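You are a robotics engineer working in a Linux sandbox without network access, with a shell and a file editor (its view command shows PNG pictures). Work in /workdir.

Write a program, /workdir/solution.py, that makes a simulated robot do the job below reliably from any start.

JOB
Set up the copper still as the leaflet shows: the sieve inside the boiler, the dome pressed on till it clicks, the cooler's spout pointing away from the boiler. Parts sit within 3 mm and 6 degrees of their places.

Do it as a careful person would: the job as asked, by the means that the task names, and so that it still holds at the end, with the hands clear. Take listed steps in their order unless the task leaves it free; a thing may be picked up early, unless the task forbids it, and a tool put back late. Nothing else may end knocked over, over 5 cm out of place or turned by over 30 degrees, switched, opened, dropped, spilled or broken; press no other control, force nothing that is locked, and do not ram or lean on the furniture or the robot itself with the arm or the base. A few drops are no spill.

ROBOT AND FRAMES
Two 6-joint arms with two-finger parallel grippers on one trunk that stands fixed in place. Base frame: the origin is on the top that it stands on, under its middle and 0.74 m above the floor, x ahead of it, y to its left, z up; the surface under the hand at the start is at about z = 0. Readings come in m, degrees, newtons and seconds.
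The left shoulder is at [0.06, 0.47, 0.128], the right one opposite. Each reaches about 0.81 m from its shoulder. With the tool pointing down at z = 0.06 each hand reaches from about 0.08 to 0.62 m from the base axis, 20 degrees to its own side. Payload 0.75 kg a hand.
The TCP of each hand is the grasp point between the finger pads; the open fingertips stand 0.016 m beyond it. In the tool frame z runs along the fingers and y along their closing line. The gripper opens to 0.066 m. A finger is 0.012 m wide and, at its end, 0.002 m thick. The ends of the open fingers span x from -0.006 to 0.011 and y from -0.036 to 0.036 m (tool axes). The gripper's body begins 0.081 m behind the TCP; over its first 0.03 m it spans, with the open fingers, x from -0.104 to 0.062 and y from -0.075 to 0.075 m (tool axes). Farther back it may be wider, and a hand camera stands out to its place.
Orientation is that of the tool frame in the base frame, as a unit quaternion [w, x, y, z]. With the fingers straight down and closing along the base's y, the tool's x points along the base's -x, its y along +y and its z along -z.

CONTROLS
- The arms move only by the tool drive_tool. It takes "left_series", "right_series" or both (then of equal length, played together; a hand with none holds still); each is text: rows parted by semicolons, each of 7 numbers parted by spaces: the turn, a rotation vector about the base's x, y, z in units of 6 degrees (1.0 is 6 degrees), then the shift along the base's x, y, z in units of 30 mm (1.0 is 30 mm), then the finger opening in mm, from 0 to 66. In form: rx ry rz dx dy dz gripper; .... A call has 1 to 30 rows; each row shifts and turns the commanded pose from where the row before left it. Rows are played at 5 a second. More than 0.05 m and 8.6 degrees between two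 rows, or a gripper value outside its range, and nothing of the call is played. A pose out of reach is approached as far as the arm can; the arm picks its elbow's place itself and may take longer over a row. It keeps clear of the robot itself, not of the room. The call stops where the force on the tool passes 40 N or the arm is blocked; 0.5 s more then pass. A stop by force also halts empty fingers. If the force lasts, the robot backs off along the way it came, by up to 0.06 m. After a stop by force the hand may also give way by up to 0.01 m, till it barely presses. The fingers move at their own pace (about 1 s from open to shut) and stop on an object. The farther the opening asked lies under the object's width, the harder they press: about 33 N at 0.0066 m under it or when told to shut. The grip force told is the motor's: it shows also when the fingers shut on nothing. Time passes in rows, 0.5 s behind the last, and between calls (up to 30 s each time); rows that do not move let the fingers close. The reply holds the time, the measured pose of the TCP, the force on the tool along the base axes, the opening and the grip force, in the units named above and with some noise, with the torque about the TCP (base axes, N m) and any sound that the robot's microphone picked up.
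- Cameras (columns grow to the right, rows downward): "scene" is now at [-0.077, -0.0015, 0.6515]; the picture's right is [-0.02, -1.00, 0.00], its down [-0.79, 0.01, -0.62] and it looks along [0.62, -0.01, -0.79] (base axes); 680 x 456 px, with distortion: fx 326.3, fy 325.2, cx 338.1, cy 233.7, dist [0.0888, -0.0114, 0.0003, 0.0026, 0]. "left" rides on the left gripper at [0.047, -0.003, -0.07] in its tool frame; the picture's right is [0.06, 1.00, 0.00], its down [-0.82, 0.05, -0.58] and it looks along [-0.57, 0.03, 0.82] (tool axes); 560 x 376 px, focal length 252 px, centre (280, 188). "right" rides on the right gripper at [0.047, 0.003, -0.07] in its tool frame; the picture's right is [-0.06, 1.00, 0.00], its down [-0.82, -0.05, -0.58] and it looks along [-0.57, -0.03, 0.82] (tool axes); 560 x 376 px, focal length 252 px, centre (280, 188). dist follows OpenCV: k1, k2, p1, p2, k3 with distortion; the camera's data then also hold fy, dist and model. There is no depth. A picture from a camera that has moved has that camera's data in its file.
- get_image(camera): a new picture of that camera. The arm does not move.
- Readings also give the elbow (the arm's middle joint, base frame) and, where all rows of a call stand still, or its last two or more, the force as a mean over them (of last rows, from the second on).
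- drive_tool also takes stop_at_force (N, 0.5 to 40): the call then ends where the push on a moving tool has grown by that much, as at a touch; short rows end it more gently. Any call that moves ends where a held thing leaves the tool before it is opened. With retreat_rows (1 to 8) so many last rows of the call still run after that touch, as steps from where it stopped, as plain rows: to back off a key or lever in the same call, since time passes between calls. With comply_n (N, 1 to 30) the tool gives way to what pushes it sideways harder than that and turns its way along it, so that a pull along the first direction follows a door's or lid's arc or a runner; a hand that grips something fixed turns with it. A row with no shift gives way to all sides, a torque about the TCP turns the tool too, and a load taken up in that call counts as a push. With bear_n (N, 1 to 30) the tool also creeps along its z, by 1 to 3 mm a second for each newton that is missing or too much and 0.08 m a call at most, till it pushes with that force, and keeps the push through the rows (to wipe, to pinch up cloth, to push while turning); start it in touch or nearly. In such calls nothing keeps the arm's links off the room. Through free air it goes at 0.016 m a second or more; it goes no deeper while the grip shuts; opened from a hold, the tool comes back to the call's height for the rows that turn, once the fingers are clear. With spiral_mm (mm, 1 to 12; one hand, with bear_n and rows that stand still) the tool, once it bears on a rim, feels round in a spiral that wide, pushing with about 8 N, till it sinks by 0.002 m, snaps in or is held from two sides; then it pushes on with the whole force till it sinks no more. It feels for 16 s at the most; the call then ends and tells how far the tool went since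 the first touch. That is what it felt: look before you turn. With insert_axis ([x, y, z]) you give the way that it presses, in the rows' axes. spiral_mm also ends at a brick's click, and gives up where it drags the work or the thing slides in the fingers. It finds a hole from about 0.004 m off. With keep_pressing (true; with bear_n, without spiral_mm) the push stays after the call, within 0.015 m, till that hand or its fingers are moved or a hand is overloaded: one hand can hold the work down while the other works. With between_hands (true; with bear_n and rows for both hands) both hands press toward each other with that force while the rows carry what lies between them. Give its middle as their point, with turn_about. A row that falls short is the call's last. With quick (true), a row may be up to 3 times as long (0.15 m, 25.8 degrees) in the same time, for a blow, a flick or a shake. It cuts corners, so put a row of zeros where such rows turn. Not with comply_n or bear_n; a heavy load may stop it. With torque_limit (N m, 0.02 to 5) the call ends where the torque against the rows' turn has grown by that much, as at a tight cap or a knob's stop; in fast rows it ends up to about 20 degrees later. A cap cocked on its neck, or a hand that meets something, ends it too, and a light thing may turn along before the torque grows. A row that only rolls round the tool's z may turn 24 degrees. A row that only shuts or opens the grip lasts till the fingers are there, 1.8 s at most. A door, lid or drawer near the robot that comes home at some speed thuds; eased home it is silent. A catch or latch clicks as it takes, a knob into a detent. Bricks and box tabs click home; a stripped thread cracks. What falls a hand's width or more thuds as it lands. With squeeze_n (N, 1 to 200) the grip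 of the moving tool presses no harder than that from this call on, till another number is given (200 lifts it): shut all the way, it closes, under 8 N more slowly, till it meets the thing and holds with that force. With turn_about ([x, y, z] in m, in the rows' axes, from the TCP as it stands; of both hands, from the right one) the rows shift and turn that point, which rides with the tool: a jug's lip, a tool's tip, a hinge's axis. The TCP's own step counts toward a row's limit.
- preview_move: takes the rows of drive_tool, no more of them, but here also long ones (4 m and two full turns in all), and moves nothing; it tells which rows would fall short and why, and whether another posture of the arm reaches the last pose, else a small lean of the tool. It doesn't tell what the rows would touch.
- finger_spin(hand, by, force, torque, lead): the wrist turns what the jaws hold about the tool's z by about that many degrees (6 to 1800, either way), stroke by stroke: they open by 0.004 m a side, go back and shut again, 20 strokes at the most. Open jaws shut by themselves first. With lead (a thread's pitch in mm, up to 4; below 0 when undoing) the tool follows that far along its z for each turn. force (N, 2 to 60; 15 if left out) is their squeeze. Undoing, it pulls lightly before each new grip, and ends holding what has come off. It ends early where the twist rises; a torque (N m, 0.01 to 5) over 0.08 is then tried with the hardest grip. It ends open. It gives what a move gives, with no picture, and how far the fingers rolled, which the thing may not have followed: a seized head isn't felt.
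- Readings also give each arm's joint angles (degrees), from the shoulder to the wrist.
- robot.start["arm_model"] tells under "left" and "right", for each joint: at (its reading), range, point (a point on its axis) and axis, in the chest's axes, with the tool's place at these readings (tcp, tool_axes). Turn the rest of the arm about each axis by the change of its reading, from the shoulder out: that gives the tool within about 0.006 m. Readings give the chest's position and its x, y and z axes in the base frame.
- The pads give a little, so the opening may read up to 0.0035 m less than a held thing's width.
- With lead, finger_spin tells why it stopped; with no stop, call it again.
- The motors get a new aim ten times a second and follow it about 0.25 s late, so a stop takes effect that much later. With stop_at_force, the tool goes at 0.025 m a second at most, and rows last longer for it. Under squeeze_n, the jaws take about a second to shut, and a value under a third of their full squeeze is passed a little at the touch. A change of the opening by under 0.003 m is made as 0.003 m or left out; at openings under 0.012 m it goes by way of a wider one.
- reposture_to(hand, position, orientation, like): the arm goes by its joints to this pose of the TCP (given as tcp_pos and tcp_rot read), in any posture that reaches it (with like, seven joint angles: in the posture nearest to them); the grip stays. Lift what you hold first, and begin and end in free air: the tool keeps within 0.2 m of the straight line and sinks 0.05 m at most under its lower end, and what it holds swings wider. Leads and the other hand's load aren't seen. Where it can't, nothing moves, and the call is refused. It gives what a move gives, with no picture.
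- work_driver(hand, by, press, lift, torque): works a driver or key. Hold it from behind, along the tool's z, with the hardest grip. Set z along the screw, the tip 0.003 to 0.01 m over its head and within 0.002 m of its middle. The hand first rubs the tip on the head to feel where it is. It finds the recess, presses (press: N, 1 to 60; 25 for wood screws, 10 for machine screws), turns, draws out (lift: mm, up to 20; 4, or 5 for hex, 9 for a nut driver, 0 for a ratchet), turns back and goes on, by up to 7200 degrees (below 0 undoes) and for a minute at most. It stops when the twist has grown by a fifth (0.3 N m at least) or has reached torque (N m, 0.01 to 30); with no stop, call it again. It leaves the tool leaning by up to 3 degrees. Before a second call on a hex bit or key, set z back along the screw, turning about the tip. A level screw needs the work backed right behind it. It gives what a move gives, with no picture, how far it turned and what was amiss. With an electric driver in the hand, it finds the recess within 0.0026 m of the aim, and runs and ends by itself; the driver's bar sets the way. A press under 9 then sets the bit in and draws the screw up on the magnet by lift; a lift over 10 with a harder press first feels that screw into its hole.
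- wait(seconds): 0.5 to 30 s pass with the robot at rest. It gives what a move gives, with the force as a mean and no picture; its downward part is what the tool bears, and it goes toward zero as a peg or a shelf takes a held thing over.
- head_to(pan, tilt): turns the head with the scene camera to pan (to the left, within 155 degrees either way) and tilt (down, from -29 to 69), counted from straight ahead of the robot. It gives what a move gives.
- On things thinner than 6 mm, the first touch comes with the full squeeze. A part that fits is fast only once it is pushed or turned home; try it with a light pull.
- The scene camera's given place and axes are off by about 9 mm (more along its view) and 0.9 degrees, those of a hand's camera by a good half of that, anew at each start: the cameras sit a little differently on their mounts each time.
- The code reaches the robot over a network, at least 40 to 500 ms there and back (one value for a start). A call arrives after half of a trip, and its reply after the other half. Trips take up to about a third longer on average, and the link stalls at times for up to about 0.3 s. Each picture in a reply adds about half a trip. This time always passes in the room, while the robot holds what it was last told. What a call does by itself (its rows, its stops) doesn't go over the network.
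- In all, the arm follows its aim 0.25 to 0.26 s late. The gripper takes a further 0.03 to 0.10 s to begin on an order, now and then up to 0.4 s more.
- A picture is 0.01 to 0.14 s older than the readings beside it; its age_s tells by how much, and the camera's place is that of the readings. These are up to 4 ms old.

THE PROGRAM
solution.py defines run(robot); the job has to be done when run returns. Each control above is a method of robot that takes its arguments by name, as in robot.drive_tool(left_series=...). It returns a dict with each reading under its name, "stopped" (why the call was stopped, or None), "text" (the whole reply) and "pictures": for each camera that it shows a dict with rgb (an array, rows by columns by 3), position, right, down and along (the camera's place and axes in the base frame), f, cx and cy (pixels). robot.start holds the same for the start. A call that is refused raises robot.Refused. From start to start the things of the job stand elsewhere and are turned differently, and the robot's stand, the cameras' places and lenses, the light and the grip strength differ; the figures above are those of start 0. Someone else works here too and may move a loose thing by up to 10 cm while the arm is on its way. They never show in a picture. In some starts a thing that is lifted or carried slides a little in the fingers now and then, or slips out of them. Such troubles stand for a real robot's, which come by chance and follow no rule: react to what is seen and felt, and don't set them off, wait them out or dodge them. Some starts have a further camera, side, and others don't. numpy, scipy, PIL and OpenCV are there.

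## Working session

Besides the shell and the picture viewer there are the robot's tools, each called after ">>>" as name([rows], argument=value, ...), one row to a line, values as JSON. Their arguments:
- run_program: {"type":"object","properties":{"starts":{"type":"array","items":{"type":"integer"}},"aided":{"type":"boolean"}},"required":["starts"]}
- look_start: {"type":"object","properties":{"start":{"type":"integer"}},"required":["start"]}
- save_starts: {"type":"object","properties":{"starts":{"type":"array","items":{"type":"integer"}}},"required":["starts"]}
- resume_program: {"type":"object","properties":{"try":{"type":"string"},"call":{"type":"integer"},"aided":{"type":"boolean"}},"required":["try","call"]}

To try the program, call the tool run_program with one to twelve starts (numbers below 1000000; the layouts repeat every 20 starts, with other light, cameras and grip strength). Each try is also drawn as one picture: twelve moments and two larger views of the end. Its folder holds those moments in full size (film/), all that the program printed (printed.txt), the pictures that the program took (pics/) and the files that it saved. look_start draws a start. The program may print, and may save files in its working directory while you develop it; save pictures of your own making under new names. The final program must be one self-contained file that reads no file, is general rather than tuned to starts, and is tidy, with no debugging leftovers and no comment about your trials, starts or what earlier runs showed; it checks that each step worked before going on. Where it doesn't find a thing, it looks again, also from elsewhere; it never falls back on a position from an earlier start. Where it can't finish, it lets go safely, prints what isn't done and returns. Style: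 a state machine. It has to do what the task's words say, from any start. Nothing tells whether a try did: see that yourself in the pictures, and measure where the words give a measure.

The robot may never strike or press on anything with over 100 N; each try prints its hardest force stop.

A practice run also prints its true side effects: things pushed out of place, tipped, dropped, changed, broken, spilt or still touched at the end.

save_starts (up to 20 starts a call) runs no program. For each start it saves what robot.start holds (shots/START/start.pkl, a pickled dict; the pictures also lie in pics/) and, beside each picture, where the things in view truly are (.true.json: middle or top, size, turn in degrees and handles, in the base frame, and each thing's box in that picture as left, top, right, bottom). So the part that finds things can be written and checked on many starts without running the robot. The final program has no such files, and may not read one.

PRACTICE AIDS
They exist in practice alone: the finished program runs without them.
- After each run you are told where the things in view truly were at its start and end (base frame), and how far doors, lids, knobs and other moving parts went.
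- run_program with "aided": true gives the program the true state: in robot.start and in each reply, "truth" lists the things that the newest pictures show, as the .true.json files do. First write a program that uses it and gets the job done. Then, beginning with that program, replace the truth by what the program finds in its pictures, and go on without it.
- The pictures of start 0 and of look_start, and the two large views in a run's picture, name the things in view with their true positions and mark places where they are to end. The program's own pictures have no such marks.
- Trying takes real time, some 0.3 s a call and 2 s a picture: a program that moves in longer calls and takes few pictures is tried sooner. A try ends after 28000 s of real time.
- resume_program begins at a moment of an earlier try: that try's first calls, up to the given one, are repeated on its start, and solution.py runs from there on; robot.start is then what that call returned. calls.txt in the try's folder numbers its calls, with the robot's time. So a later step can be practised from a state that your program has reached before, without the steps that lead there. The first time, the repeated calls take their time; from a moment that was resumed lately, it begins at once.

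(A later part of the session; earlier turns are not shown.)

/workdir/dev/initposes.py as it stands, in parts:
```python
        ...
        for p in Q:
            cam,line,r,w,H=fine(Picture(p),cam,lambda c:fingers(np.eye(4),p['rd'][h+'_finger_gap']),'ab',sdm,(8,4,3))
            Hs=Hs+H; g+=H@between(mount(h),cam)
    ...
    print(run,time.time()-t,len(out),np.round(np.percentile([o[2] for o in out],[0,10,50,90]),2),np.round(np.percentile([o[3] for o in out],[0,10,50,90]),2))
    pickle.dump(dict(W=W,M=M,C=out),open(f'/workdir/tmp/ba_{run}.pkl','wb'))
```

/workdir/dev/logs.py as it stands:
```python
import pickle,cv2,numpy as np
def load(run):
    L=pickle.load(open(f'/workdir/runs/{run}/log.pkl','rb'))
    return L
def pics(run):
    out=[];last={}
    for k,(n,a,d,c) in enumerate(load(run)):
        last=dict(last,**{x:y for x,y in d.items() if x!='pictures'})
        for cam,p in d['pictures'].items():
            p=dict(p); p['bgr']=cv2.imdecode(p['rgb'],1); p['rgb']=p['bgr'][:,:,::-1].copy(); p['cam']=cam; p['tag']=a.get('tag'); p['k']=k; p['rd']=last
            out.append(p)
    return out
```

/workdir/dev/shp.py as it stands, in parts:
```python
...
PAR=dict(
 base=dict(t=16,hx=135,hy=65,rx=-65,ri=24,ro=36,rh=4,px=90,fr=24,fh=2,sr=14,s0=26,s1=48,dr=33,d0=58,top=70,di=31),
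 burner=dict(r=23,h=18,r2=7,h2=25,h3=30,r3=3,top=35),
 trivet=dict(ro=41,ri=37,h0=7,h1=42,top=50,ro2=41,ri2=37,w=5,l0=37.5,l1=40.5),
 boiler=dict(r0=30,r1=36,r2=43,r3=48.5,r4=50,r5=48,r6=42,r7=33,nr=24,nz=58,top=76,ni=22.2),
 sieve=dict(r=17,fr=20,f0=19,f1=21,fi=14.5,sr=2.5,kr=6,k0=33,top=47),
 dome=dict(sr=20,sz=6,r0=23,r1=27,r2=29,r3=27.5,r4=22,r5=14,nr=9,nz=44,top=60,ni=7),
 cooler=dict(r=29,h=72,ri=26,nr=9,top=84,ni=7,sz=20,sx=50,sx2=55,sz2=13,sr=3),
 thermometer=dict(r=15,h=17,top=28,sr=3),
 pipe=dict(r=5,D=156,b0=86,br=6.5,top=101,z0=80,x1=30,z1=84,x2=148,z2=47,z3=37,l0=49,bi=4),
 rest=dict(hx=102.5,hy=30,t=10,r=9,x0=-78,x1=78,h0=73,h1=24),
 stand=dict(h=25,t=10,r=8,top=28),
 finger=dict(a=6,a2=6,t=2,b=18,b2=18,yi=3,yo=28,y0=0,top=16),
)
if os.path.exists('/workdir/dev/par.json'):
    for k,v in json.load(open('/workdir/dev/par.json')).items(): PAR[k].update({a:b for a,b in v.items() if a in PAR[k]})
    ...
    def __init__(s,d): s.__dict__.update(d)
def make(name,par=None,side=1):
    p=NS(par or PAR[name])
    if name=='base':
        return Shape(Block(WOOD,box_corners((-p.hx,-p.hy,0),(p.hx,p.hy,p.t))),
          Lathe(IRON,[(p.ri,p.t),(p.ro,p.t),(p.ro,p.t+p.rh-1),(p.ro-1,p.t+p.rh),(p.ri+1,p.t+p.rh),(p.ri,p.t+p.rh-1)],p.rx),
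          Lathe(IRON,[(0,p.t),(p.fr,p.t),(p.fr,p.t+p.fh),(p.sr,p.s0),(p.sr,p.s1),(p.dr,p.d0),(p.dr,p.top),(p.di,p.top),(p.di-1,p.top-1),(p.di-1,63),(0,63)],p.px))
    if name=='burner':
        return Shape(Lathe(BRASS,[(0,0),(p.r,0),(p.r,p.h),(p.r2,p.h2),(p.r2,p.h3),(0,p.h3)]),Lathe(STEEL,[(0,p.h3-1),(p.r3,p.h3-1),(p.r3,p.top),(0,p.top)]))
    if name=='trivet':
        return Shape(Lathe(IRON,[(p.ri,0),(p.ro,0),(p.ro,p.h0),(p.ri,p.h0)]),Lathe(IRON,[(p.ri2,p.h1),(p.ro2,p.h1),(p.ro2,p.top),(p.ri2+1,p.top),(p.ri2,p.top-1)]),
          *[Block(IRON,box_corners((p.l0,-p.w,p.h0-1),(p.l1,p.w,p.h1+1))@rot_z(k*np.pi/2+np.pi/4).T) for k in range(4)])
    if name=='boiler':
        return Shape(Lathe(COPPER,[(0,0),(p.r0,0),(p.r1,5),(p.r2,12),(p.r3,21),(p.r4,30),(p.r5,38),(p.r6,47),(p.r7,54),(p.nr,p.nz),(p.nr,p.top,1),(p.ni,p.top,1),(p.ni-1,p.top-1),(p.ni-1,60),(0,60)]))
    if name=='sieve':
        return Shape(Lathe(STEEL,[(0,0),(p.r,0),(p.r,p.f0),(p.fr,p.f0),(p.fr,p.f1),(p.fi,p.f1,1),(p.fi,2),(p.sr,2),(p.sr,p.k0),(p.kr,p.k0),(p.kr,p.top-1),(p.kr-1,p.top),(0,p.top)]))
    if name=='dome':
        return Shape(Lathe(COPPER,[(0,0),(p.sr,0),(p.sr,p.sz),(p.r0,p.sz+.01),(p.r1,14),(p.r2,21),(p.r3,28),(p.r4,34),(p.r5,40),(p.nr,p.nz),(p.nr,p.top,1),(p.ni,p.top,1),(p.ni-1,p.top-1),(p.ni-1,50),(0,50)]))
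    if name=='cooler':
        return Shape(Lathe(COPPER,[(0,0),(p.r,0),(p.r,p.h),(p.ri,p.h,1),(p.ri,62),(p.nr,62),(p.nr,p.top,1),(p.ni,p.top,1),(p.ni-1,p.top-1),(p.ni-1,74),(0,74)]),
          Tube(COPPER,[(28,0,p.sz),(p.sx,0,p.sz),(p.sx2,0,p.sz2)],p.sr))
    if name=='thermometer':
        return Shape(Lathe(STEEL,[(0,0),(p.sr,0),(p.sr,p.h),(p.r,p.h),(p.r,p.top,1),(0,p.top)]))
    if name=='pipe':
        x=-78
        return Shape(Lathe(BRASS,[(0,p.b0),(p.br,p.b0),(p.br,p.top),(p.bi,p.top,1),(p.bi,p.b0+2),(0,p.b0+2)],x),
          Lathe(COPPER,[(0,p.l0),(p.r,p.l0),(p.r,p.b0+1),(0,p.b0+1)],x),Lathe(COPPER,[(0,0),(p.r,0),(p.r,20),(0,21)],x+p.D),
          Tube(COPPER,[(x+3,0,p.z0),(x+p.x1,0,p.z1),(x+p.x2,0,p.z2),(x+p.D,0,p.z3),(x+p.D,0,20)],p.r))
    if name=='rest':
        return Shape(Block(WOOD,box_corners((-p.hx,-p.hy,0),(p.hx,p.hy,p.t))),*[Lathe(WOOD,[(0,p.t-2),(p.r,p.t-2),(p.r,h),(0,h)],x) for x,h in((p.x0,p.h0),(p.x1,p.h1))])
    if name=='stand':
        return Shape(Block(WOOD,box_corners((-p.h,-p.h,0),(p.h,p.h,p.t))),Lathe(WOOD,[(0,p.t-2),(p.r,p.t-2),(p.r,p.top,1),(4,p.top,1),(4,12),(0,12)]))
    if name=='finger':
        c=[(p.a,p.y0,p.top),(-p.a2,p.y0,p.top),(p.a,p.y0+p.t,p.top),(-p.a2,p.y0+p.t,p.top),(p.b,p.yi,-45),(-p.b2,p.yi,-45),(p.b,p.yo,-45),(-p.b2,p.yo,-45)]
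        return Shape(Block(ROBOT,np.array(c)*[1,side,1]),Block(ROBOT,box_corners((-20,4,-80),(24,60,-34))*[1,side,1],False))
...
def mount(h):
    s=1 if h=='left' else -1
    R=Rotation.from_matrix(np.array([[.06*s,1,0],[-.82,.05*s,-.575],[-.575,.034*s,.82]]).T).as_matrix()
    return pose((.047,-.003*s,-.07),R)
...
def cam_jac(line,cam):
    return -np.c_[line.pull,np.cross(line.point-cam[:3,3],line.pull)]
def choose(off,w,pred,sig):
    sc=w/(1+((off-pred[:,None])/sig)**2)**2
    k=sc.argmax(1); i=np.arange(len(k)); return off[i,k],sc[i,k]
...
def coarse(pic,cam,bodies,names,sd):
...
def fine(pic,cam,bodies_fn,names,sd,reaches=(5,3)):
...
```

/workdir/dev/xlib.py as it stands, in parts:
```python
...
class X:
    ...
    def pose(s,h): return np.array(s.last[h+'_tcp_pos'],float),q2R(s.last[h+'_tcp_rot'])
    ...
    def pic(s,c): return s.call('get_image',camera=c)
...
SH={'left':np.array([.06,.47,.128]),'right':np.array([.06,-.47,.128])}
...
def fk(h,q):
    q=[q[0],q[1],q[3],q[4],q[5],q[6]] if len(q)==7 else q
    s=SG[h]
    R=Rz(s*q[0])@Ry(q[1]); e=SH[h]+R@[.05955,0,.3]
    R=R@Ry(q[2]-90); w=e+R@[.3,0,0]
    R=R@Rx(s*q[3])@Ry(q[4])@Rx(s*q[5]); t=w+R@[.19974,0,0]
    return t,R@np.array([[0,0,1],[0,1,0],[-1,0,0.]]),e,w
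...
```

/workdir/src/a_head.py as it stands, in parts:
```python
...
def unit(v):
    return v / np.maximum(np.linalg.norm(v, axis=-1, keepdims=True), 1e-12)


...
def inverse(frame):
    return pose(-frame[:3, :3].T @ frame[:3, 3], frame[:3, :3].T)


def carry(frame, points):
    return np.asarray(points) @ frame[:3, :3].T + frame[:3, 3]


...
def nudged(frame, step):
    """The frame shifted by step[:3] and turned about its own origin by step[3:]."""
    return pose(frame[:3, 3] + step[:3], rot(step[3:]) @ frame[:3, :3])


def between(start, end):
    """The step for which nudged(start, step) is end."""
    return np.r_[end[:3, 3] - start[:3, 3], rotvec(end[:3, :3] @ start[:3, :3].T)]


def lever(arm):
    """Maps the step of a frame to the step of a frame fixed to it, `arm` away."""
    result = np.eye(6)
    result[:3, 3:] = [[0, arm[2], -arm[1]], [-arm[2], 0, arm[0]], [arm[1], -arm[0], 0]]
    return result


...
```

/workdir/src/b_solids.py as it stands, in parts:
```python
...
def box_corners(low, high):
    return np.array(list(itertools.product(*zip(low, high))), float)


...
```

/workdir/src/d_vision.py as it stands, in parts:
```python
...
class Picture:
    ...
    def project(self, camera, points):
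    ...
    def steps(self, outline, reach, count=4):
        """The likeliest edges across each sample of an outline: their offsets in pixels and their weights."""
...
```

View /workdir/tmp/m.png

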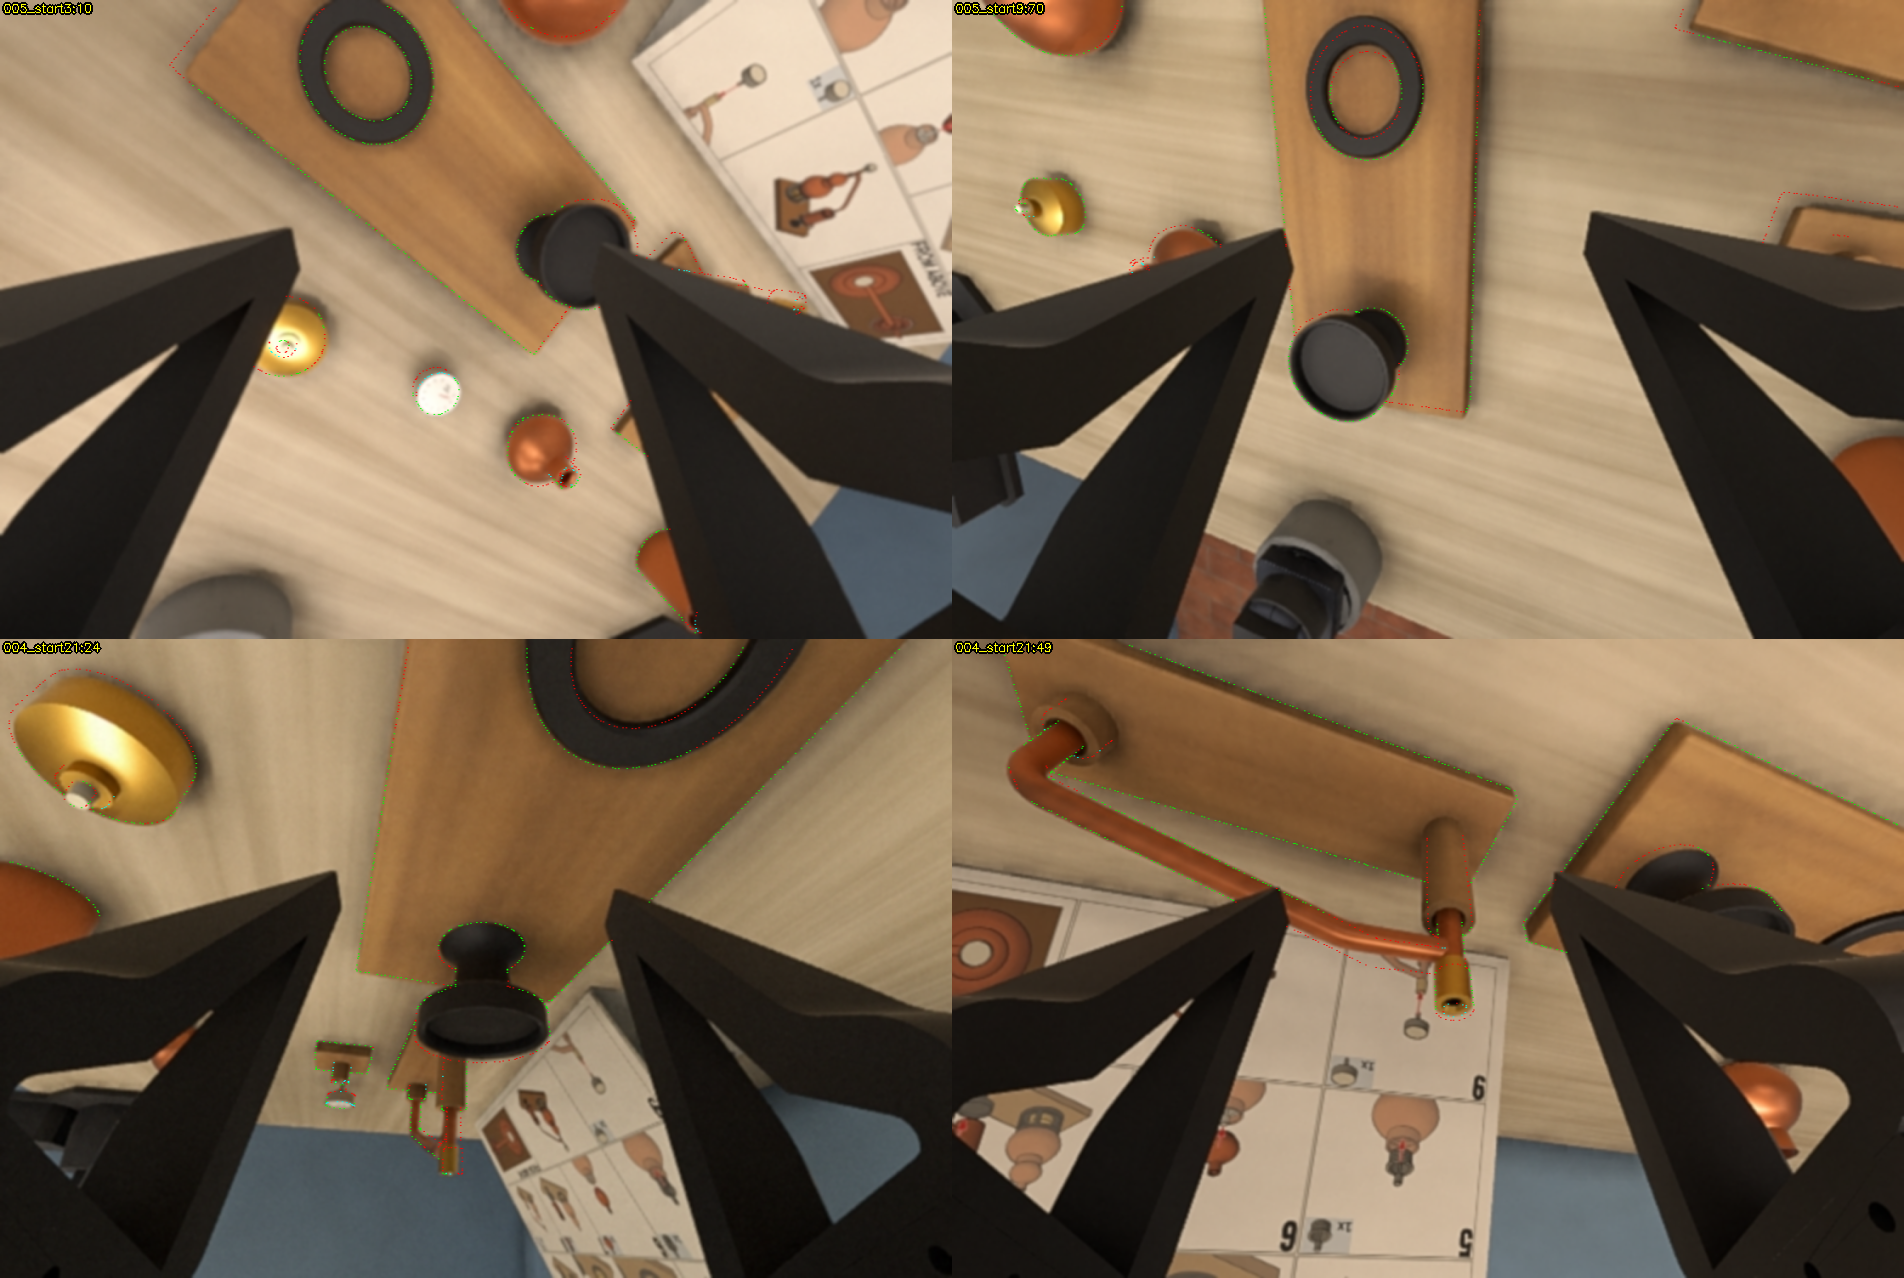

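```bash
cd /workdir/dev; cat > ba.py <<'E'
from shp import *
import glob,time
from multiprocessing import Pool
cv2.setNumThreads(1)
np.set_printoptions(precision=2,suppress=True,linewidth=170)
FIX={('base','top'),('boiler','top'),('dome','top'),('cooler','top'),('trivet','top'),('burner','top'),('sieve','top'),('thermometer','top'),('stand','top'),('rest','h0'),('pipe','l0')}
KEYS=[(n,k) for n in PAR if n!='finger' for k in PAR[n] if (n,k) not in FIX]
F=[make('finger',None,s) for s in(1,-1)]
def fingers(tool,gap): return {'a':(F[0],tool@pose((0,gap/2,0))),'b':(F[1],tool@pose((0,-gap/2,0)))}
def derivs():
    S={n:make(n) for n in PAR if n!='finger'}; DS=[]
    for n,k in KEYS:
        s=make(n,dict(PAR[n],**{k:PAR[n][k]+1e-5}))
        if s.edges.shape!=S[n].edges.shape or s.rounds.shape!=S[n].rounds.shape: print('topo',n,k); s=S[n]
        e=(s.edges-S[n].edges)/1e-5; r=(s.rounds-S[n].rounds)/1e-5
        DS.append((np.vstack([e[:,:3],r[:,:3],r[:,:3]]),np.r_[np.zeros(len(e)),r[:,6],r[:,6]]))
    return S,DS
def work(args):
    run,reach,sig=args
    S,DS=derivs()
    D=pickle.load(open(f'/workdir/tmp/ba_{run}.pkl','rb')); W=D['W']; names=list(W); P=pics(run); D.setdefault('W0',dict(W)); D.setdefault('I',{h:np.zeros(4) for h in HANDS})
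    nk=len(KEYS); n=nk+3*len(names)+8; H=np.zeros((n,n)); g=np.zeros(n); ws=[]; D['H']={}
    for C in D['C']:
        i,cam=C[:2]; p=P[i]; h=p['cam']; pic=Picture(p); gap=p['rd'][h+'_finger_gap']
        if p['tag'] in('finger','small') and not ALL: continue
        I=D['I'][h]; pic.focal=pic.focal+I[0]; pic.centre=pic.centre+I[1:3]; pic.distortion=np.array([I[3]*.01,0,0,0,0])
        fn=lambda c:{**{n:(S[n],W[n]) for n in W},**fingers(c@inverse(D['M'][h]),gap)}
        sd=np.array([.007]*3+[2.5*DEG]*3)
        if COARSE: cam,_=coarse(pic,cam,fn(cam),names,sd*.5)
        cam,line,r,w,_=fine(pic,cam,fn,names,sd,(5,reach) if COARSE else (reach,)); C[1]=cam
        if len(line)<30: C[3]=0; continue
        off,w=pic.steps(line,reach); pred=dot(pic.project(cam,line.point)-line.pixel,line.normal); o,w=choose(off,w,pred,sig); r=o-pred
        C[3]=w.mean(); ws.append(w.mean())
        J=np.zeros((len(line),n))
        for b,nm in enumerate(names):
            m=np.flatnonzero(line.body==b)
            if not len(m): continue
            pl=line.pull[m]@W[nm][:3,:3]; pt=carry(inverse(W[nm]),line.point[m]); num=line.number[m]
            A=np.vstack([S[nm].edges[:,:3],S[nm].rounds[:,:3],S[nm].rounds[:,:3]])[num]; po=dot(pl,unit(pt-A))
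            for j,(n2,k) in enumerate(KEYS):
                if n2==nm: J[m,j]=dot(pl,DS[j][0][num])+po*DS[j][1][num]
            J[m,nk+3*b:nk+3*b+2]=line.pull[m,:2]*MM; J[m,nk+3*b+2]=np.cross(line.point[m]-W[nm][:3,3],line.pull[m])[:,2]*DEG
        j=n-8+4*HANDS.index(h); xy=(line.pixel-pic.centre)/pic.focal
        J[:,j]=dot(xy,line.normal); J[:,j+1:j+3]=line.normal; J[:,j+3]=J[:,j]*dot(xy,xy)*pic.focal[0]*.01
        Jc=cam_jac(line,cam); Hcc=Jc.T@(Jc*w[:,None])+np.diag(1/sd**2); Hc=J.T@(Jc*w[:,None]); K=Hc@np.linalg.inv(Hcc); D['H'][i]=Hcc
        H+=J.T@(J*w[:,None])-K@Hc.T; g+=J.T@(w*r)-K@(Jc.T@(w*r))
    for b,nm in enumerate(names):
        e=between(D['W0'][nm],W[nm]); j=nk+3*b+np.arange(3); k=3 if nm in('cooler','pipe') else 100; H[j,j]+=k; g[j]-=k*e[[0,1,5]]/[MM,MM,DEG]
    j=n-8+np.arange(8); H[j,j]+=KI; g[j]-=KI*np.r_[D['I']['left'],D['I']['right']]
    return D,H,g,np.mean(ws)
ALL='all' in sys.argv; COARSE='coarse' in sys.argv; KI=0.1 if 'intr' in sys.argv else 1e8
runs=[os.path.basename(f)[3:-4] for f in sorted(glob.glob('/workdir/tmp/ba_*.pkl'))]
for reach,sig in eval(sys.argv[1]):
    with Pool(2) as pool: R=pool.map(work,[(r,reach,sig) for r in runs],1)
    nk=len(KEYS); H=np.eye(nk)*10; g=np.zeros(nk)
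    for D,Hr,gr,_ in R:
        K=Hr[:nk,nk:]@np.linalg.inv(Hr[nk:,nk:]); H+=Hr[:nk,:nk]-K@Hr[nk:,:nk]; g+=gr[:nk]-K@gr[nk:]
    d=np.linalg.solve(H,g)*(0 if 'noshape' in sys.argv else 1)
    for (n,k),v in zip(KEYS,d): PAR[n][k]+=float(np.clip(1.5*v,-2,2))
    for run,(D,Hr,gr,_) in zip(runs,R):
        e=1.5*np.linalg.solve(Hr[nk:,nk:],gr[nk:]-Hr[nk:,:nk]@d)
        for b,nm in enumerate(D['W']): D['W'][nm]=nudged(D['W'][nm],np.array([e[3*b]*MM,e[3*b+1]*MM,0,0,0,e[3*b+2]*DEG]))
        D['I']['left']+=e[-8:-4]/(1 if KI<1 else 1.5); D['I']['right']+=e[-4:]/(1 if KI<1 else 1.5)
        pickle.dump(D,open(f'/workdir/tmp/ba_{run}.pkl','wb'))
    json.dump(PAR,open('/workdir/dev/par.json','w'))
    print(reach,sig,np.array([r[3] for r in R]),np.abs(d).max(),KEYS[np.abs(d).argmax()],flush=True)
for n in PAR: print(n,' '.join(f'{k}={v:.2f}' for k,v in PAR[n].items()))
if KI<1:
    for D,*_ in R: print(D['I'])
E
export OMP_NUM_THREADS=1 OPENBLAS_NUM_THREADS=1; time python3 ba.py "[(8,6),(8,5),(7,4),(6,3),(6,3)]" | head -5; python3 ba.py "[(5,2)]" coarse | head -1; python3 ba.py "[(4,2),(4,1.5),(4,1.5),(3,1),(3,1)]" intr
```

```text
8 6 [0.61 0.6  0.62 0.61 0.64 0.67 0.63 0.63 0.62 0.62] 4.5118863818203625 ('base', 'rx')
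8 5 [0.63 0.63 0.66 0.64 0.68 0.7  0.67 0.67 0.66 0.65] 4.8594235674532635 ('pipe', 'x1')
7 4 [0.64 0.64 0.67 0.66 0.7  0.72 0.69 0.69 0.68 0.67] 3.729902039219445 ('pipe', 'x1')
6 3 [0.63 0.63 0.67 0.66 0.7  0.72 0.69 0.68 0.68 0.67] 3.28264805260074 ('thermometer', 'h')
6 3 [0.64 0.64 0.68 0.67 0.7  0.73 0.69 0.69 0.69 0.68] 2.0022448028882547 ('thermometer', 'h')
5 2 [0.62 0.61 0.66 0.64 0.68 0.71 0.67 0.67 0.67 0.66] 0.5254620714249443 ('thermometer', 'h')
4 2 [0.62 0.61 0.66 0.64 0.68 0.71 0.67 0.67 0.67 0.66] 0.39341776435169823 ('boiler', 'r7')
4 1.5 [0.58 0.57 0.63 0.61 0.66 0.68 0.64 0.65 0.65 0.64] 0.21200387995951483 ('cooler', 'sx')
4 1.5 [0.59 0.58 0.63 0.61 0.66 0.68 0.64 0.65 0.65 0.64] 0.12923139201338285 ('dome', 'nz')
3 1 [0.55 0.54 0.59 0.56 0.62 0.64 0.59 0.61 0.61 0.6 ] 0.1557922495377455 ('dome', 'nz')
3 1 [0.55 0.54 0.59 0.56 0.62 0.64 0.59 0.61 0.61 0.6 ] 0.07624027816584539 ('dome', 'nz')
base t=17.24 hx=134.17 hy=64.31 rx=-70.12 ri=23.60 ro=36.21 rh=6.04 px=84.92 fr=23.52 fh=0.64 sr=14.30 s0=25.87 s1=45.91 dr=31.64 d0=57.46 top=70.00 di=28.25
burner r=22.33 h=18.82 r2=3.01 h2=25.96 h3=35.16 r3=2.84 top=35.00
trivet ro=40.78 ri=37.48 h0=9.75 h1=39.92 top=50.00 ro2=40.73 ri2=37.40 w=4.51 l0=37.61 l1=40.56
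boiler r0=34.56 r1=41.85 r2=46.46 r3=49.21 r4=48.93 r5=45.28 r6=38.62 r7=29.89 nr=21.37 nz=58.11 top=76.00 ni=21.44
sieve r=10.92 fr=19.68 f0=21.37 f1=21.80 fi=14.42 sr=2.47 kr=5.75 k0=33.30 top=47.00
dome sr=18.72 sz=8.24 r0=25.07 r1=27.88 r2=28.58 r3=25.42 r4=18.99 r5=11.01 nr=8.85 nz=45.62 top=60.00 ni=6.49
cooler r=26.97 h=69.33 ri=25.53 nr=9.01 top=84.00 ni=6.56 sz=18.03 sx=46.42 sx2=53.70 sz2=12.00 sr=2.48
thermometer r=13.95 h=28.04 top=28.00 sr=-1.00
pipe r=4.78 D=154.98 b0=83.89 br=6.30 top=101.10 z0=77.01 x1=40.22 z1=80.97 x2=146.96 z2=49.32 z3=39.15 l0=49.00 bi=3.91
rest hx=101.97 hy=29.43 t=11.15 r=10.84 x0=-77.53 x1=77.43 h0=73.00 h1=27.40
stand h=24.43 t=11.15 r=7.87 top=28.00
finger a=7.10 a2=2.85 t=1.59 b=19.20 b2=25.13 yi=6.21 yo=29.01 y0=-0.05 top=16.00
{'left': array([ 0.44,  1.29,  1.14, -0.21]), 'right': array([-0.62,  0.35,  0.87, -0.13])}
{'left': array([ 0.23,  1.1 ,  1.41, -0.07]), 'right': array([-0.41,  0.57,  0.35, -0.22])}
{'left': array([ 0.35, -0.12,  0.64,  0.  ]), 'right': array([-0.4 ,  0.06,  0.4 , -0.04])}
{'left': array([1.26, 0.08, 0.89, 0.09]), 'right': array([0.19, 0.05, 0.1 , 0.11])}
{'left': array([ 0.43,  0.05,  0.48, -0.1 ]), 'right': array([-0.03,  0.19,  0.31, -0.08])}
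{'left': array([0.13, 0.07, 0.39, 0.04]), 'right': array([-0.43,  0.04, -0.16,  0.04])}
{'left': array([0.53, 0.01, 0.41, 0.04]), 'right': array([-0.32, -0.05, -0.08, -0.13])}
{'left': array([-0.17,  0.07, -0.14,  0.06]), 'right': array([-0.21, -0.01,  0.35, -0.04])}
{'left': array([-0.52, -0.05, -0.15,  0.02]), 'right': array([-0.63,  0.1 ,  0.02, -0.08])}
{'left': array([ 0.1 ,  0.02,  0.17, -0.  ]), 'right': array([-0.49, -0.18,  0.15, -0.07])}Exception ignored on flushing sys.stdout:
BrokenPipeError: [Errno 32] Broken pipe

real	1m4.420s
user	2m5.252s
sys	0m1.479s
Exception ignored on flushing sys.stdout:
BrokenPipeError: [Errno 32] Broken pipe
```

```bash
cd /workdir/dev; export OMP_NUM_THREADS=1 OPENBLAS_NUM_THREADS=1; python3 - <<'E'
import json
P=json.load(open('par.json'))
P['thermometer'].update(r=15,h=17,sr=3,fr=13.7); P['burner'].update(r2=7,h3=30); P['sieve'].update(r=17,f0=19.5); P['boiler'].update(nr=24); P['cooler'].update(r=28,lr=29,lz=67); P['base'].update(di=30,t=18,rh=5,hx=135,hy=65,c=1.5); P['rest'].update(t=12,c=1,hx=102.5,hy=30); P['stand'].update(t=12,c=1,h=25)
json.dump(P,open('par.json','w'))
s=open('shp.py').read()
s=s.replace("base=dict(t=16,","base=dict(c=1,t=16,").replace("rest=dict(","rest=dict(c=1,").replace("stand=dict(","stand=dict(c=1,").replace("thermometer=dict(","thermometer=dict(fr=13.7,").replace("cooler=dict(","cooler=dict(lr=29,lz=67,")
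s=s.replace("box_corners((-p.hx,-p.hy,0),(p.hx,p.hy,p.t))","board(p.hx,p.hy,p.t,p.c)").replace("box_corners((-p.h,-p.h,0),(p.h,p.h,p.t))","board(p.h,p.h,p.t,p.c)")
s=s.replace("def make(","def board(x,y,t,c): return np.vstack([box_corners((-x,-y,c),(x,y,t-c)),box_corners((c-x,c-y,0),(x-c,y-c,t))])\ndef make(")
s=s.replace("(p.r,p.top,1),(0,p.top)]))","(p.r,p.top-1),(p.fr,p.top,1),(0,p.top)]))").replace("(p.r,p.h),(p.ri,p.h,1)","(p.r,p.lz-1),(p.lr,p.lz),(p.lr,p.h),(p.ri,p.h,1)")
open('shp.py','w').write(s)
s=open('ba.py').read()
s=s.replace("FIX={","FIX={('thermometer','r'),('thermometer','h'),('thermometer','sr'),('burner','r2'),('burner','h3'),('sieve','r'),('sieve','f0'),('boiler','nr'),('base','di'),('cooler','lr'),('cooler','lz'),")
open('ba.py','w').write(s)
E
python3 ba.py "[(4,2),(4,1.5),(3,1),(3,1)]" all > ../tmp/ba.txt; head -8 ../tmp/ba.txt
cat > armfit.py <<'E'
from shp import *
from xlib import fk,ik
import glob
np.set_printoptions(precision=2,suppress=True,linewidth=190)
from scipy.optimize import least_squares
def FK(h,q): t,R,e,w=fk(h,q); return pose(t,R)
def solveq(h,T,q): return least_squares(lambda q:between(FK(h,q),T)*[5,5,5,1,1,1],q).x
def data():
    out={}
    for f in sorted(glob.glob('/workdir/tmp/ba_005*.pkl')):
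        run=os.path.basename(f)[3:-4]; D=pickle.load(open(f,'rb')); P=pics(run); L=load(run)
        for i,cam,sc,w in D['C']:
            p=P[i]; h=p['cam']
            if p['tag'] not in('rand','small') or w<0.4: continue
            told=Picture(p).told@inverse(mount(h)); q=np.delete(p['rd'][h+'_joint angles'],2); told[:3,3]=p['rd'][h+'_tcp_pos']
            true=cam@inverse(D['M'][h]); Lv=lever(cam[:3,3]-true[:3,3])
            out.setdefault((run,h),[]).append(dict(q=q,told=told,true=true,H=Lv.T@D['H'][i]@Lv,tag=p['tag'],cmd=pose(*L[p['k']][3][h]),F=p['rd'][h+'_wrist_force'],qt=solveq(h,true,q),qm=solveq(h,told,q),qc=solveq(h,pose(*L[p['k']][3][h]),q)))
    return out
if __name__=='__main__':
    A=data(); pickle.dump(A,open('/workdir/tmp/arm.pkl','wb'))
    for k,v in A.items():
        E=np.array([between(d['told'],d['true'])/([MM]*3+[DEG]*3) for d in v]); Q=np.array([d['qt']-d['qm'] for d in v])
        print(k[0][4:],k[1][0],len(v),'pose',E.mean(0),E.std(0),' joint',Q.mean(0),Q.std(0))
E
python3 armfit.py
```

```text
4 2 [0.6  0.59 0.63 0.6  0.66 0.68 0.64 0.65 0.64 0.63] 0.9962649951471855 ('base', 'fh')
4 1.5 [0.59 0.58 0.62 0.59 0.65 0.67 0.63 0.65 0.65 0.63] 0.16608803352173082 ('stand', 'c')
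3 1 [0.56 0.55 0.58 0.55 0.62 0.64 0.6  0.61 0.62 0.6 ] 0.21055224452314045 ('cooler', 'sx')
3 1 [0.56 0.55 0.58 0.55 0.62 0.64 0.6  0.61 0.62 0.6 ] 0.15598962722229426 ('cooler', 'sx')
base c=1.84 t=18.30 hx=134.66 hy=64.72 rx=-70.02 ri=23.44 ro=36.32 rh=5.06 px=84.94 fr=23.82 fh=-0.75 sr=14.16 s0=26.92 s1=46.37 dr=31.71 d0=57.96 top=70.00 di=30.00
burner r=22.25 h=19.27 r2=7.00 h2=24.59 h3=30.00 r3=3.05 top=35.00
trivet ro=40.76 ri=37.50 h0=9.84 h1=40.02 top=50.00 ro2=40.76 ri2=37.34 w=4.52 l0=37.61 l1=40.60
boiler r0=34.15 r1=41.62 r2=46.34 r3=49.16 r4=48.94 r5=45.35 r6=38.80 r7=29.28 nr=24.00 nz=57.24 top=76.00 ni=21.35
start13 l 46 pose [-1.62 -2.55  0.93 -1.84 -0.64 -1.88] [1.35 0.94 0.76 0.35 0.67 0.38]  joint [ 0.12 -0.69  0.82  0.64 -1.47 -2.31] [0.17 0.16 0.3  0.17 0.26 0.21]
start13 r 46 pose [ 3.45 -2.97 -3.45 -1.98  0.95 -2.15] [0.99 1.01 0.71 0.56 0.61 0.34]  joint [-0.29  0.92 -1.12 -0.87  1.66  2.73] [0.19 0.42 0.86 0.18 0.41 0.4 ]
start17 l 46 pose [-2.81 -5.53 -0.14  0.05 -3.18 -1.9 ] [1.38 1.34 1.81 0.45 0.45 0.33]  joint [ 1.79 -0.11  0.05 -2.78 -1.42 -0.69] [0.18 0.29 0.45 0.43 0.38 0.34]
start17 r 46 pose [ 1.45 -3.04 -0.67 -0.76 -0.62  2.68] [1.25 1.1  0.64 0.61 0.48 0.21]  joint [-0.11  0.56 -0.95 -0.66  1.47 -2.65] [0.16 0.36 0.7  0.17 0.43 0.29]
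start19 l 46 pose [ 0.87  0.42  1.25  0.11 -0.31  0.73] [1.14 1.11 1.67 0.52 0.24 0.26]  joint [ 0.11  0.06 -0.34 -0.66  0.2   0.85] [0.13 0.35 0.62 0.19 0.35 0.21]
start19 r 46 pose [-0.01 -2.73  2.56  1.85  2.39 -1.43] [1.07 1.09 2.18 0.26 0.28 0.33]  joint [-1.27 -0.57  0.5   2.96  0.06  0.47] [0.16 0.25 0.36 0.22 0.28 0.26]
start26 l 46 pose [ 0.24 -0.07 -1.14 -0.18 -0.29  1.74] [0.83 1.34 0.68 0.62 0.53 0.31]  joint [ 0.15 -0.4   0.72 -0.4  -1.05  1.92] [0.16 0.2  0.31 0.17 0.22 0.22]
start26 r 46 pose [-1.14  2.06 -2.14 -1.05 -2.89  3.04] [1.29 0.94 1.24 0.44 0.5  0.25]  joint [ 0.88  0.17  0.07 -1.99 -0.51 -2.78] [0.11 0.28 0.47 0.17 0.27 0.17]
start3 l 46 pose [ 1.6   0.03  1.65  2.73 -2.55 -3.78] [1.55 1.37 3.04 0.55 0.41 0.45]  joint [ 1.04  0.53 -0.97 -2.99  0.99 -3.05] [0.17 0.3  0.51 0.31 0.29 0.2 ]
start3 r 46 pose [ 0.89 -3.33  2.01  1.18  2.43 -1.33] [1.12 1.16 2.64 0.26 0.23 0.41]  joint [-1.08 -0.28 -0.04  2.61  0.48  0.71] [0.15 0.7  1.32 0.24 0.65 0.38]
start35 l 46 pose [-1.85 -6.19  0.88 -1.33 -1.42  2.88] [1.37 1.7  1.84 1.33 0.76 0.61]  joint [ 1.12 -0.54  0.95 -1.54 -2.24  4.26] [0.16 0.44 0.77 0.19 0.4  0.29]
start35 r 46 pose [ 3.14 -3.62 -1.72 -2.31 -0.18  2.23] [1.43 0.87 1.26 0.57 0.45 0.53]  joint [-0.33  1.03 -1.56 -0.48  2.14 -3.13] [0.12 0.45 0.95 0.18 0.48 0.33]
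start7 l 46 pose [-1.48 -2.97 -0.65 -0.23 -1.42  3.98] [1.07 2.2  2.72 1.85 1.65 0.56]  joint [ 1.37 -0.49  0.81 -2.41 -1.71  5.87] [0.23 0.27 0.39 0.32 0.28 0.31]
start7 r 46 pose [-1.56  1.94  0.65  0.58 -0.17 -0.69] [0.8  1.1  0.54 0.2  0.17 0.16]  joint [ 0.32 -0.27  0.41 -0.19 -0.81  1.  ] [0.13 0.27 0.46 0.23 0.29 0.2 ]
start9 l 46 pose [ 0.1  -1.04 -0.37  0.2  -1.51 -2.92] [0.87 0.9  0.69 0.43 0.64 0.24]  joint [ 0.38  0.22 -0.39 -0.87 -0.03 -2.85] [0.12 0.44 0.91 0.2  0.62 0.24]
start9 r 46 pose [  4.12 -10.5   -1.09  -1.39   3.82  -0.06] [1.54 3.05 3.57 1.24 0.27 0.94]  joint [-2.28  1.04 -1.41  2.93  3.98 -1.76] [0.29 0.64 1.08 0.42 0.67 0.47]
```

```bash
cd /workdir/dev; export OMP_NUM_THREADS=1 OPENBLAS_NUM_THREADS=1; cat > ard.py <<'E'
from armfit import *
from xlib import SH
A=pickle.load(open('/workdir/tmp/arm.pkl','rb'))
U=np.array([MM]*3+[DEG]*3)
def jac(h,q):
    T=FK(h,q); return np.array([between(T,FK(h,q+e*1e-3))/1e-3/U for e in np.eye(6)]).T
def grav(h,q):
    def V(q):
        t,R,e,w=fk(h,q); return 9.81*(0.8*(SH[h][2]*.3+e[2]*.7)+0.75*(e[2]*.4+w[2]*.6)+0.85*(t+R@[-.015,0,-.11])[2])
    return np.array([-(V(q+e*1e-3)-V(q))/1e-3/DEG for e in np.eye(6)])
def feats(h,d,prev):
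    q=d['qm']; J=jac(h,q); g=grav(h,q); T=d['told']; t,R,e,w=fk(h,q); F={}
    for j in range(6):
        F[f'off{j}']=J[:,j]
        if j: F[f'grav{j}']=J[:,j]*g[j]; 
        if j>2: F[f'sg{j}']=J[:,j]*np.tanh(g[j]/.05)
        F[f'dir{j}']=J[:,j]*np.tanh((q[j]-prev['qm'][j])/.5)
        F[f'err{j}']=J[:,j]*np.clip(d['qc'][j]-q[j],-2,2)
        F[f'gain{j}']=J[:,j]*(q[j]-[50,0,80,0,90,0][j])*DEG
        F[f'sin{j}']=J[:,j]*np.sin(q[j]*DEG); F[f'cos{j}']=J[:,j]*np.cos(q[j]*DEG)
        F[f'sinn{j}']=J[:,j]*np.sin(2*q[j]*DEG); F[f'coss{j}']=J[:,j]*np.cos(2*q[j]*DEG)
        F[f'base{j}']=lever(t-SH[h])[:,j]*U[j]/U
        F[f'tool{j}']=np.r_[R[:,j],0,0,0] if j<3 else np.r_[0,0,0,R[:,j-3]]
    F['l1']=np.r_[unit(e-SH[h]),0,0,0]; F['l2']=np.r_[unit(w-e),0,0,0]
    return F,J
DATA=[]
for (run,h),v in A.items():
    X=[];Y=[];C=[];Js=[]
    for k,d in enumerate(v):
        if k==0: continue
        F,J=feats(h,d,v[k-1]); X.append(np.array(list(F.values())).T); Y.append(between(d['told'],d['true'])/U); C.append(np.linalg.inv(d['H']*np.outer(U,U))); Js.append(J)
    DATA.append([np.array(a) for a in(X,Y,C,Js)]+[[d['tag'] for d in v[1:]]])
N=list(F); n=len(N)
var=np.array([4. if k.startswith('off') else .1 for k in N]); mu=np.zeros(n); jv=np.full(6,.01); cs=2.
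for it in range(300):
    M=[];V=[];JV=[];CS=[];RES=[]
    for X,Y,C,Js,tags in DATA:
        S=cs*C+np.einsum('nij,j,nkj->nik',Js,jv,Js); Wi=np.linalg.inv(S)
        XW=np.einsum('nia,nij->naj',X,Wi); H=(XW@X).sum(0)+np.diag(1/var); P=np.linalg.inv(H); m=P@(np.einsum('naj,nj->a',XW,Y)+mu/var)
        M.append(m); V.append(np.diag(P)); r=Y-X@m; RES.append(r)
        Rr=r[:,:,None]*r[:,None]+X@P@X.transpose(0,2,1); Q=Wi@Rr@Wi
        JV.append([np.einsum('nij,nik,nkj->j',Js,Q,Js),np.einsum('nij,nik,nkj->j',Js,Wi,Js)]); CS.append([(Q*C).sum(),(Wi*C).sum()])
    M=np.array(M); V=np.array(V); mu=M.mean(0)*[k[:2] in('gr','sg','di','to','er') for k in N]; var=np.maximum(((M-mu)**2).mean(0)/np.maximum(1-V.mean(0)/var,1e-9),1e-6)
    JV=np.sum(JV,0); jv*=JV[0]/JV[1]; CS=np.sum(CS,0); cs*=CS[0]/CS[1]
print(' | '.join(f'{k} {m:.2f}+-{np.sqrt(v):.2f}' for k,m,v in zip(N,mu,var) if abs(m)>.015 or v>.02**2))
print('joint noise',np.sqrt(jv),'meas scale',np.sqrt(cs),'res rms',np.vstack(RES).std(0),'meas sd',np.sqrt(cs*np.median(np.vstack([np.diagonal(d[2],axis1=1,axis2=2) for d in DATA]),0)))
for k in ('off','grav','dir'): print([a for a in N if a.startswith(k)]); print(M[:,[a.startswith(k) for a in N]].T)
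E
python3 ard.py
```

```text
off0 0.00+-0.57 | sin0 0.00+-0.05 | sinn0 0.00+-0.05 | base0 0.00+-4.31 | tool0 1.33+-0.09 | off1 -0.00+-0.30 | coss1 0.00+-0.02 | base1 -0.00+-1.30 | tool1 0.02+-0.06 | off2 0.00+-0.39 | grav2 0.00+-0.02 | gain2 -0.00+-0.02 | coss2 -0.00+-0.03 | base2 -0.00+-0.91 | tool2 -0.12+-0.45 | off3 -0.00+-1.75 | grav3 0.11+-0.00 | sinn3 0.00+-0.03 | coss3 -0.00+-0.04 | base3 0.00+-0.14 | tool3 0.01+-0.18 | off4 0.00+-1.36 | grav4 0.02+-0.07 | gain4 0.00+-0.02 | coss4 0.00+-0.02 | base4 -0.00+-0.24 | tool4 0.10+-0.05 | off5 -0.00+-2.54 | grav5 0.23+-0.18 | base5 -0.00+-0.09 | tool5 -0.30+-0.34 | l1 -0.00+-0.24 | l2 -0.00+-0.14
joint noise [0.01 0.01 0.   0.02 0.02 0.01] meas scale 0.7715048945871261 res rms [0.27 0.22 0.29 0.05 0.06 0.02] meas sd [0.25 0.17 0.17 0.04 0.06 0.02]
['off0', 'off1', 'off2', 'off3', 'off4', 'off5']
[[-0.18  0.15  0.72  0.23  0.34 -0.73  0.07  0.61  1.01 -0.74  0.47  0.    0.76 -0.07  0.18 -0.96]
 [ 0.02  0.09  0.51 -0.04 -0.51 -0.4  -0.3   0.06 -0.03 -0.19 -0.13  0.11 -0.19  0.11  0.01  0.65]
 [-0.15  0.49 -0.77  0.13 -0.15  0.    0.7   0.19 -0.7   0.    0.32  0.04  0.32 -0.08  0.18 -0.48]
 [ 0.54 -0.7  -2.32 -0.5  -1.12  2.36 -0.29 -1.65 -3.28  2.3  -1.46 -0.53 -2.23  0.04 -0.62  3.  ]
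 [-1.13  0.74 -0.89  0.99  0.28  0.19 -1.19 -0.44  1.16  0.44 -2.1   1.49 -1.55 -0.66 -0.3   3.63]
 [-2.76  3.2  -1.9  -2.11  0.75  1.23  1.48 -2.68 -3.22  1.16  3.36 -2.34  4.87  0.91 -3.36 -0.15]]
['grav1', 'grav2', 'grav3', 'grav4', 'grav5']
[[ 0.01  0.    0.01  0.    0.    0.    0.    0.    0.01  0.    0.   -0.    0.    0.    0.    0.01]
 [ 0.01  0.   -0.01  0.01  0.   -0.    0.03 -0.01 -0.01  0.01  0.01  0.    0.01  0.    0.   -0.01]
 [ 0.11  0.11  0.11  0.11  0.11  0.11  0.11  0.11  0.11  0.11  0.11  0.11  0.11  0.11  0.11  0.11]
 [ 0.01  0.04 -0.07  0.09  0.02 -0.04  0.02  0.05  0.06 -0.09  0.    0.04  0.09  0.05  0.09 -0.06]
 [ 0.16  0.07  0.39  0.36  0.21  0.41  0.2   0.25  0.42  0.33  0.15 -0.06  0.18  0.31  0.13  0.1 ]]
['dir0', 'dir1', 'dir2', 'dir3', 'dir4', 'dir5']
[[ 0.    0.    0.    0.    0.    0.    0.    0.    0.    0.    0.    0.    0.    0.    0.    0.  ]
 [ 0.01  0.    0.    0.    0.    0.01  0.01  0.01  0.    0.01  0.    0.    0.    0.    0.01  0.  ]
 [ 0.01  0.01  0.01  0.01  0.01  0.01  0.01  0.01  0.01  0.01  0.01  0.01  0.01  0.01  0.01  0.01]
 [-0.   -0.   -0.   -0.   -0.   -0.   -0.   -0.   -0.   -0.   -0.   -0.   -0.   -0.   -0.   -0.  ]
 [ 0.    0.    0.    0.    0.    0.   -0.    0.    0.    0.01  0.    0.    0.    0.    0.    0.  ]
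 [-0.   -0.   -0.   -0.   -0.   -0.   -0.   -0.   -0.   -0.   -0.   -0.   -0.   -0.   -0.   -0.  ]]
```

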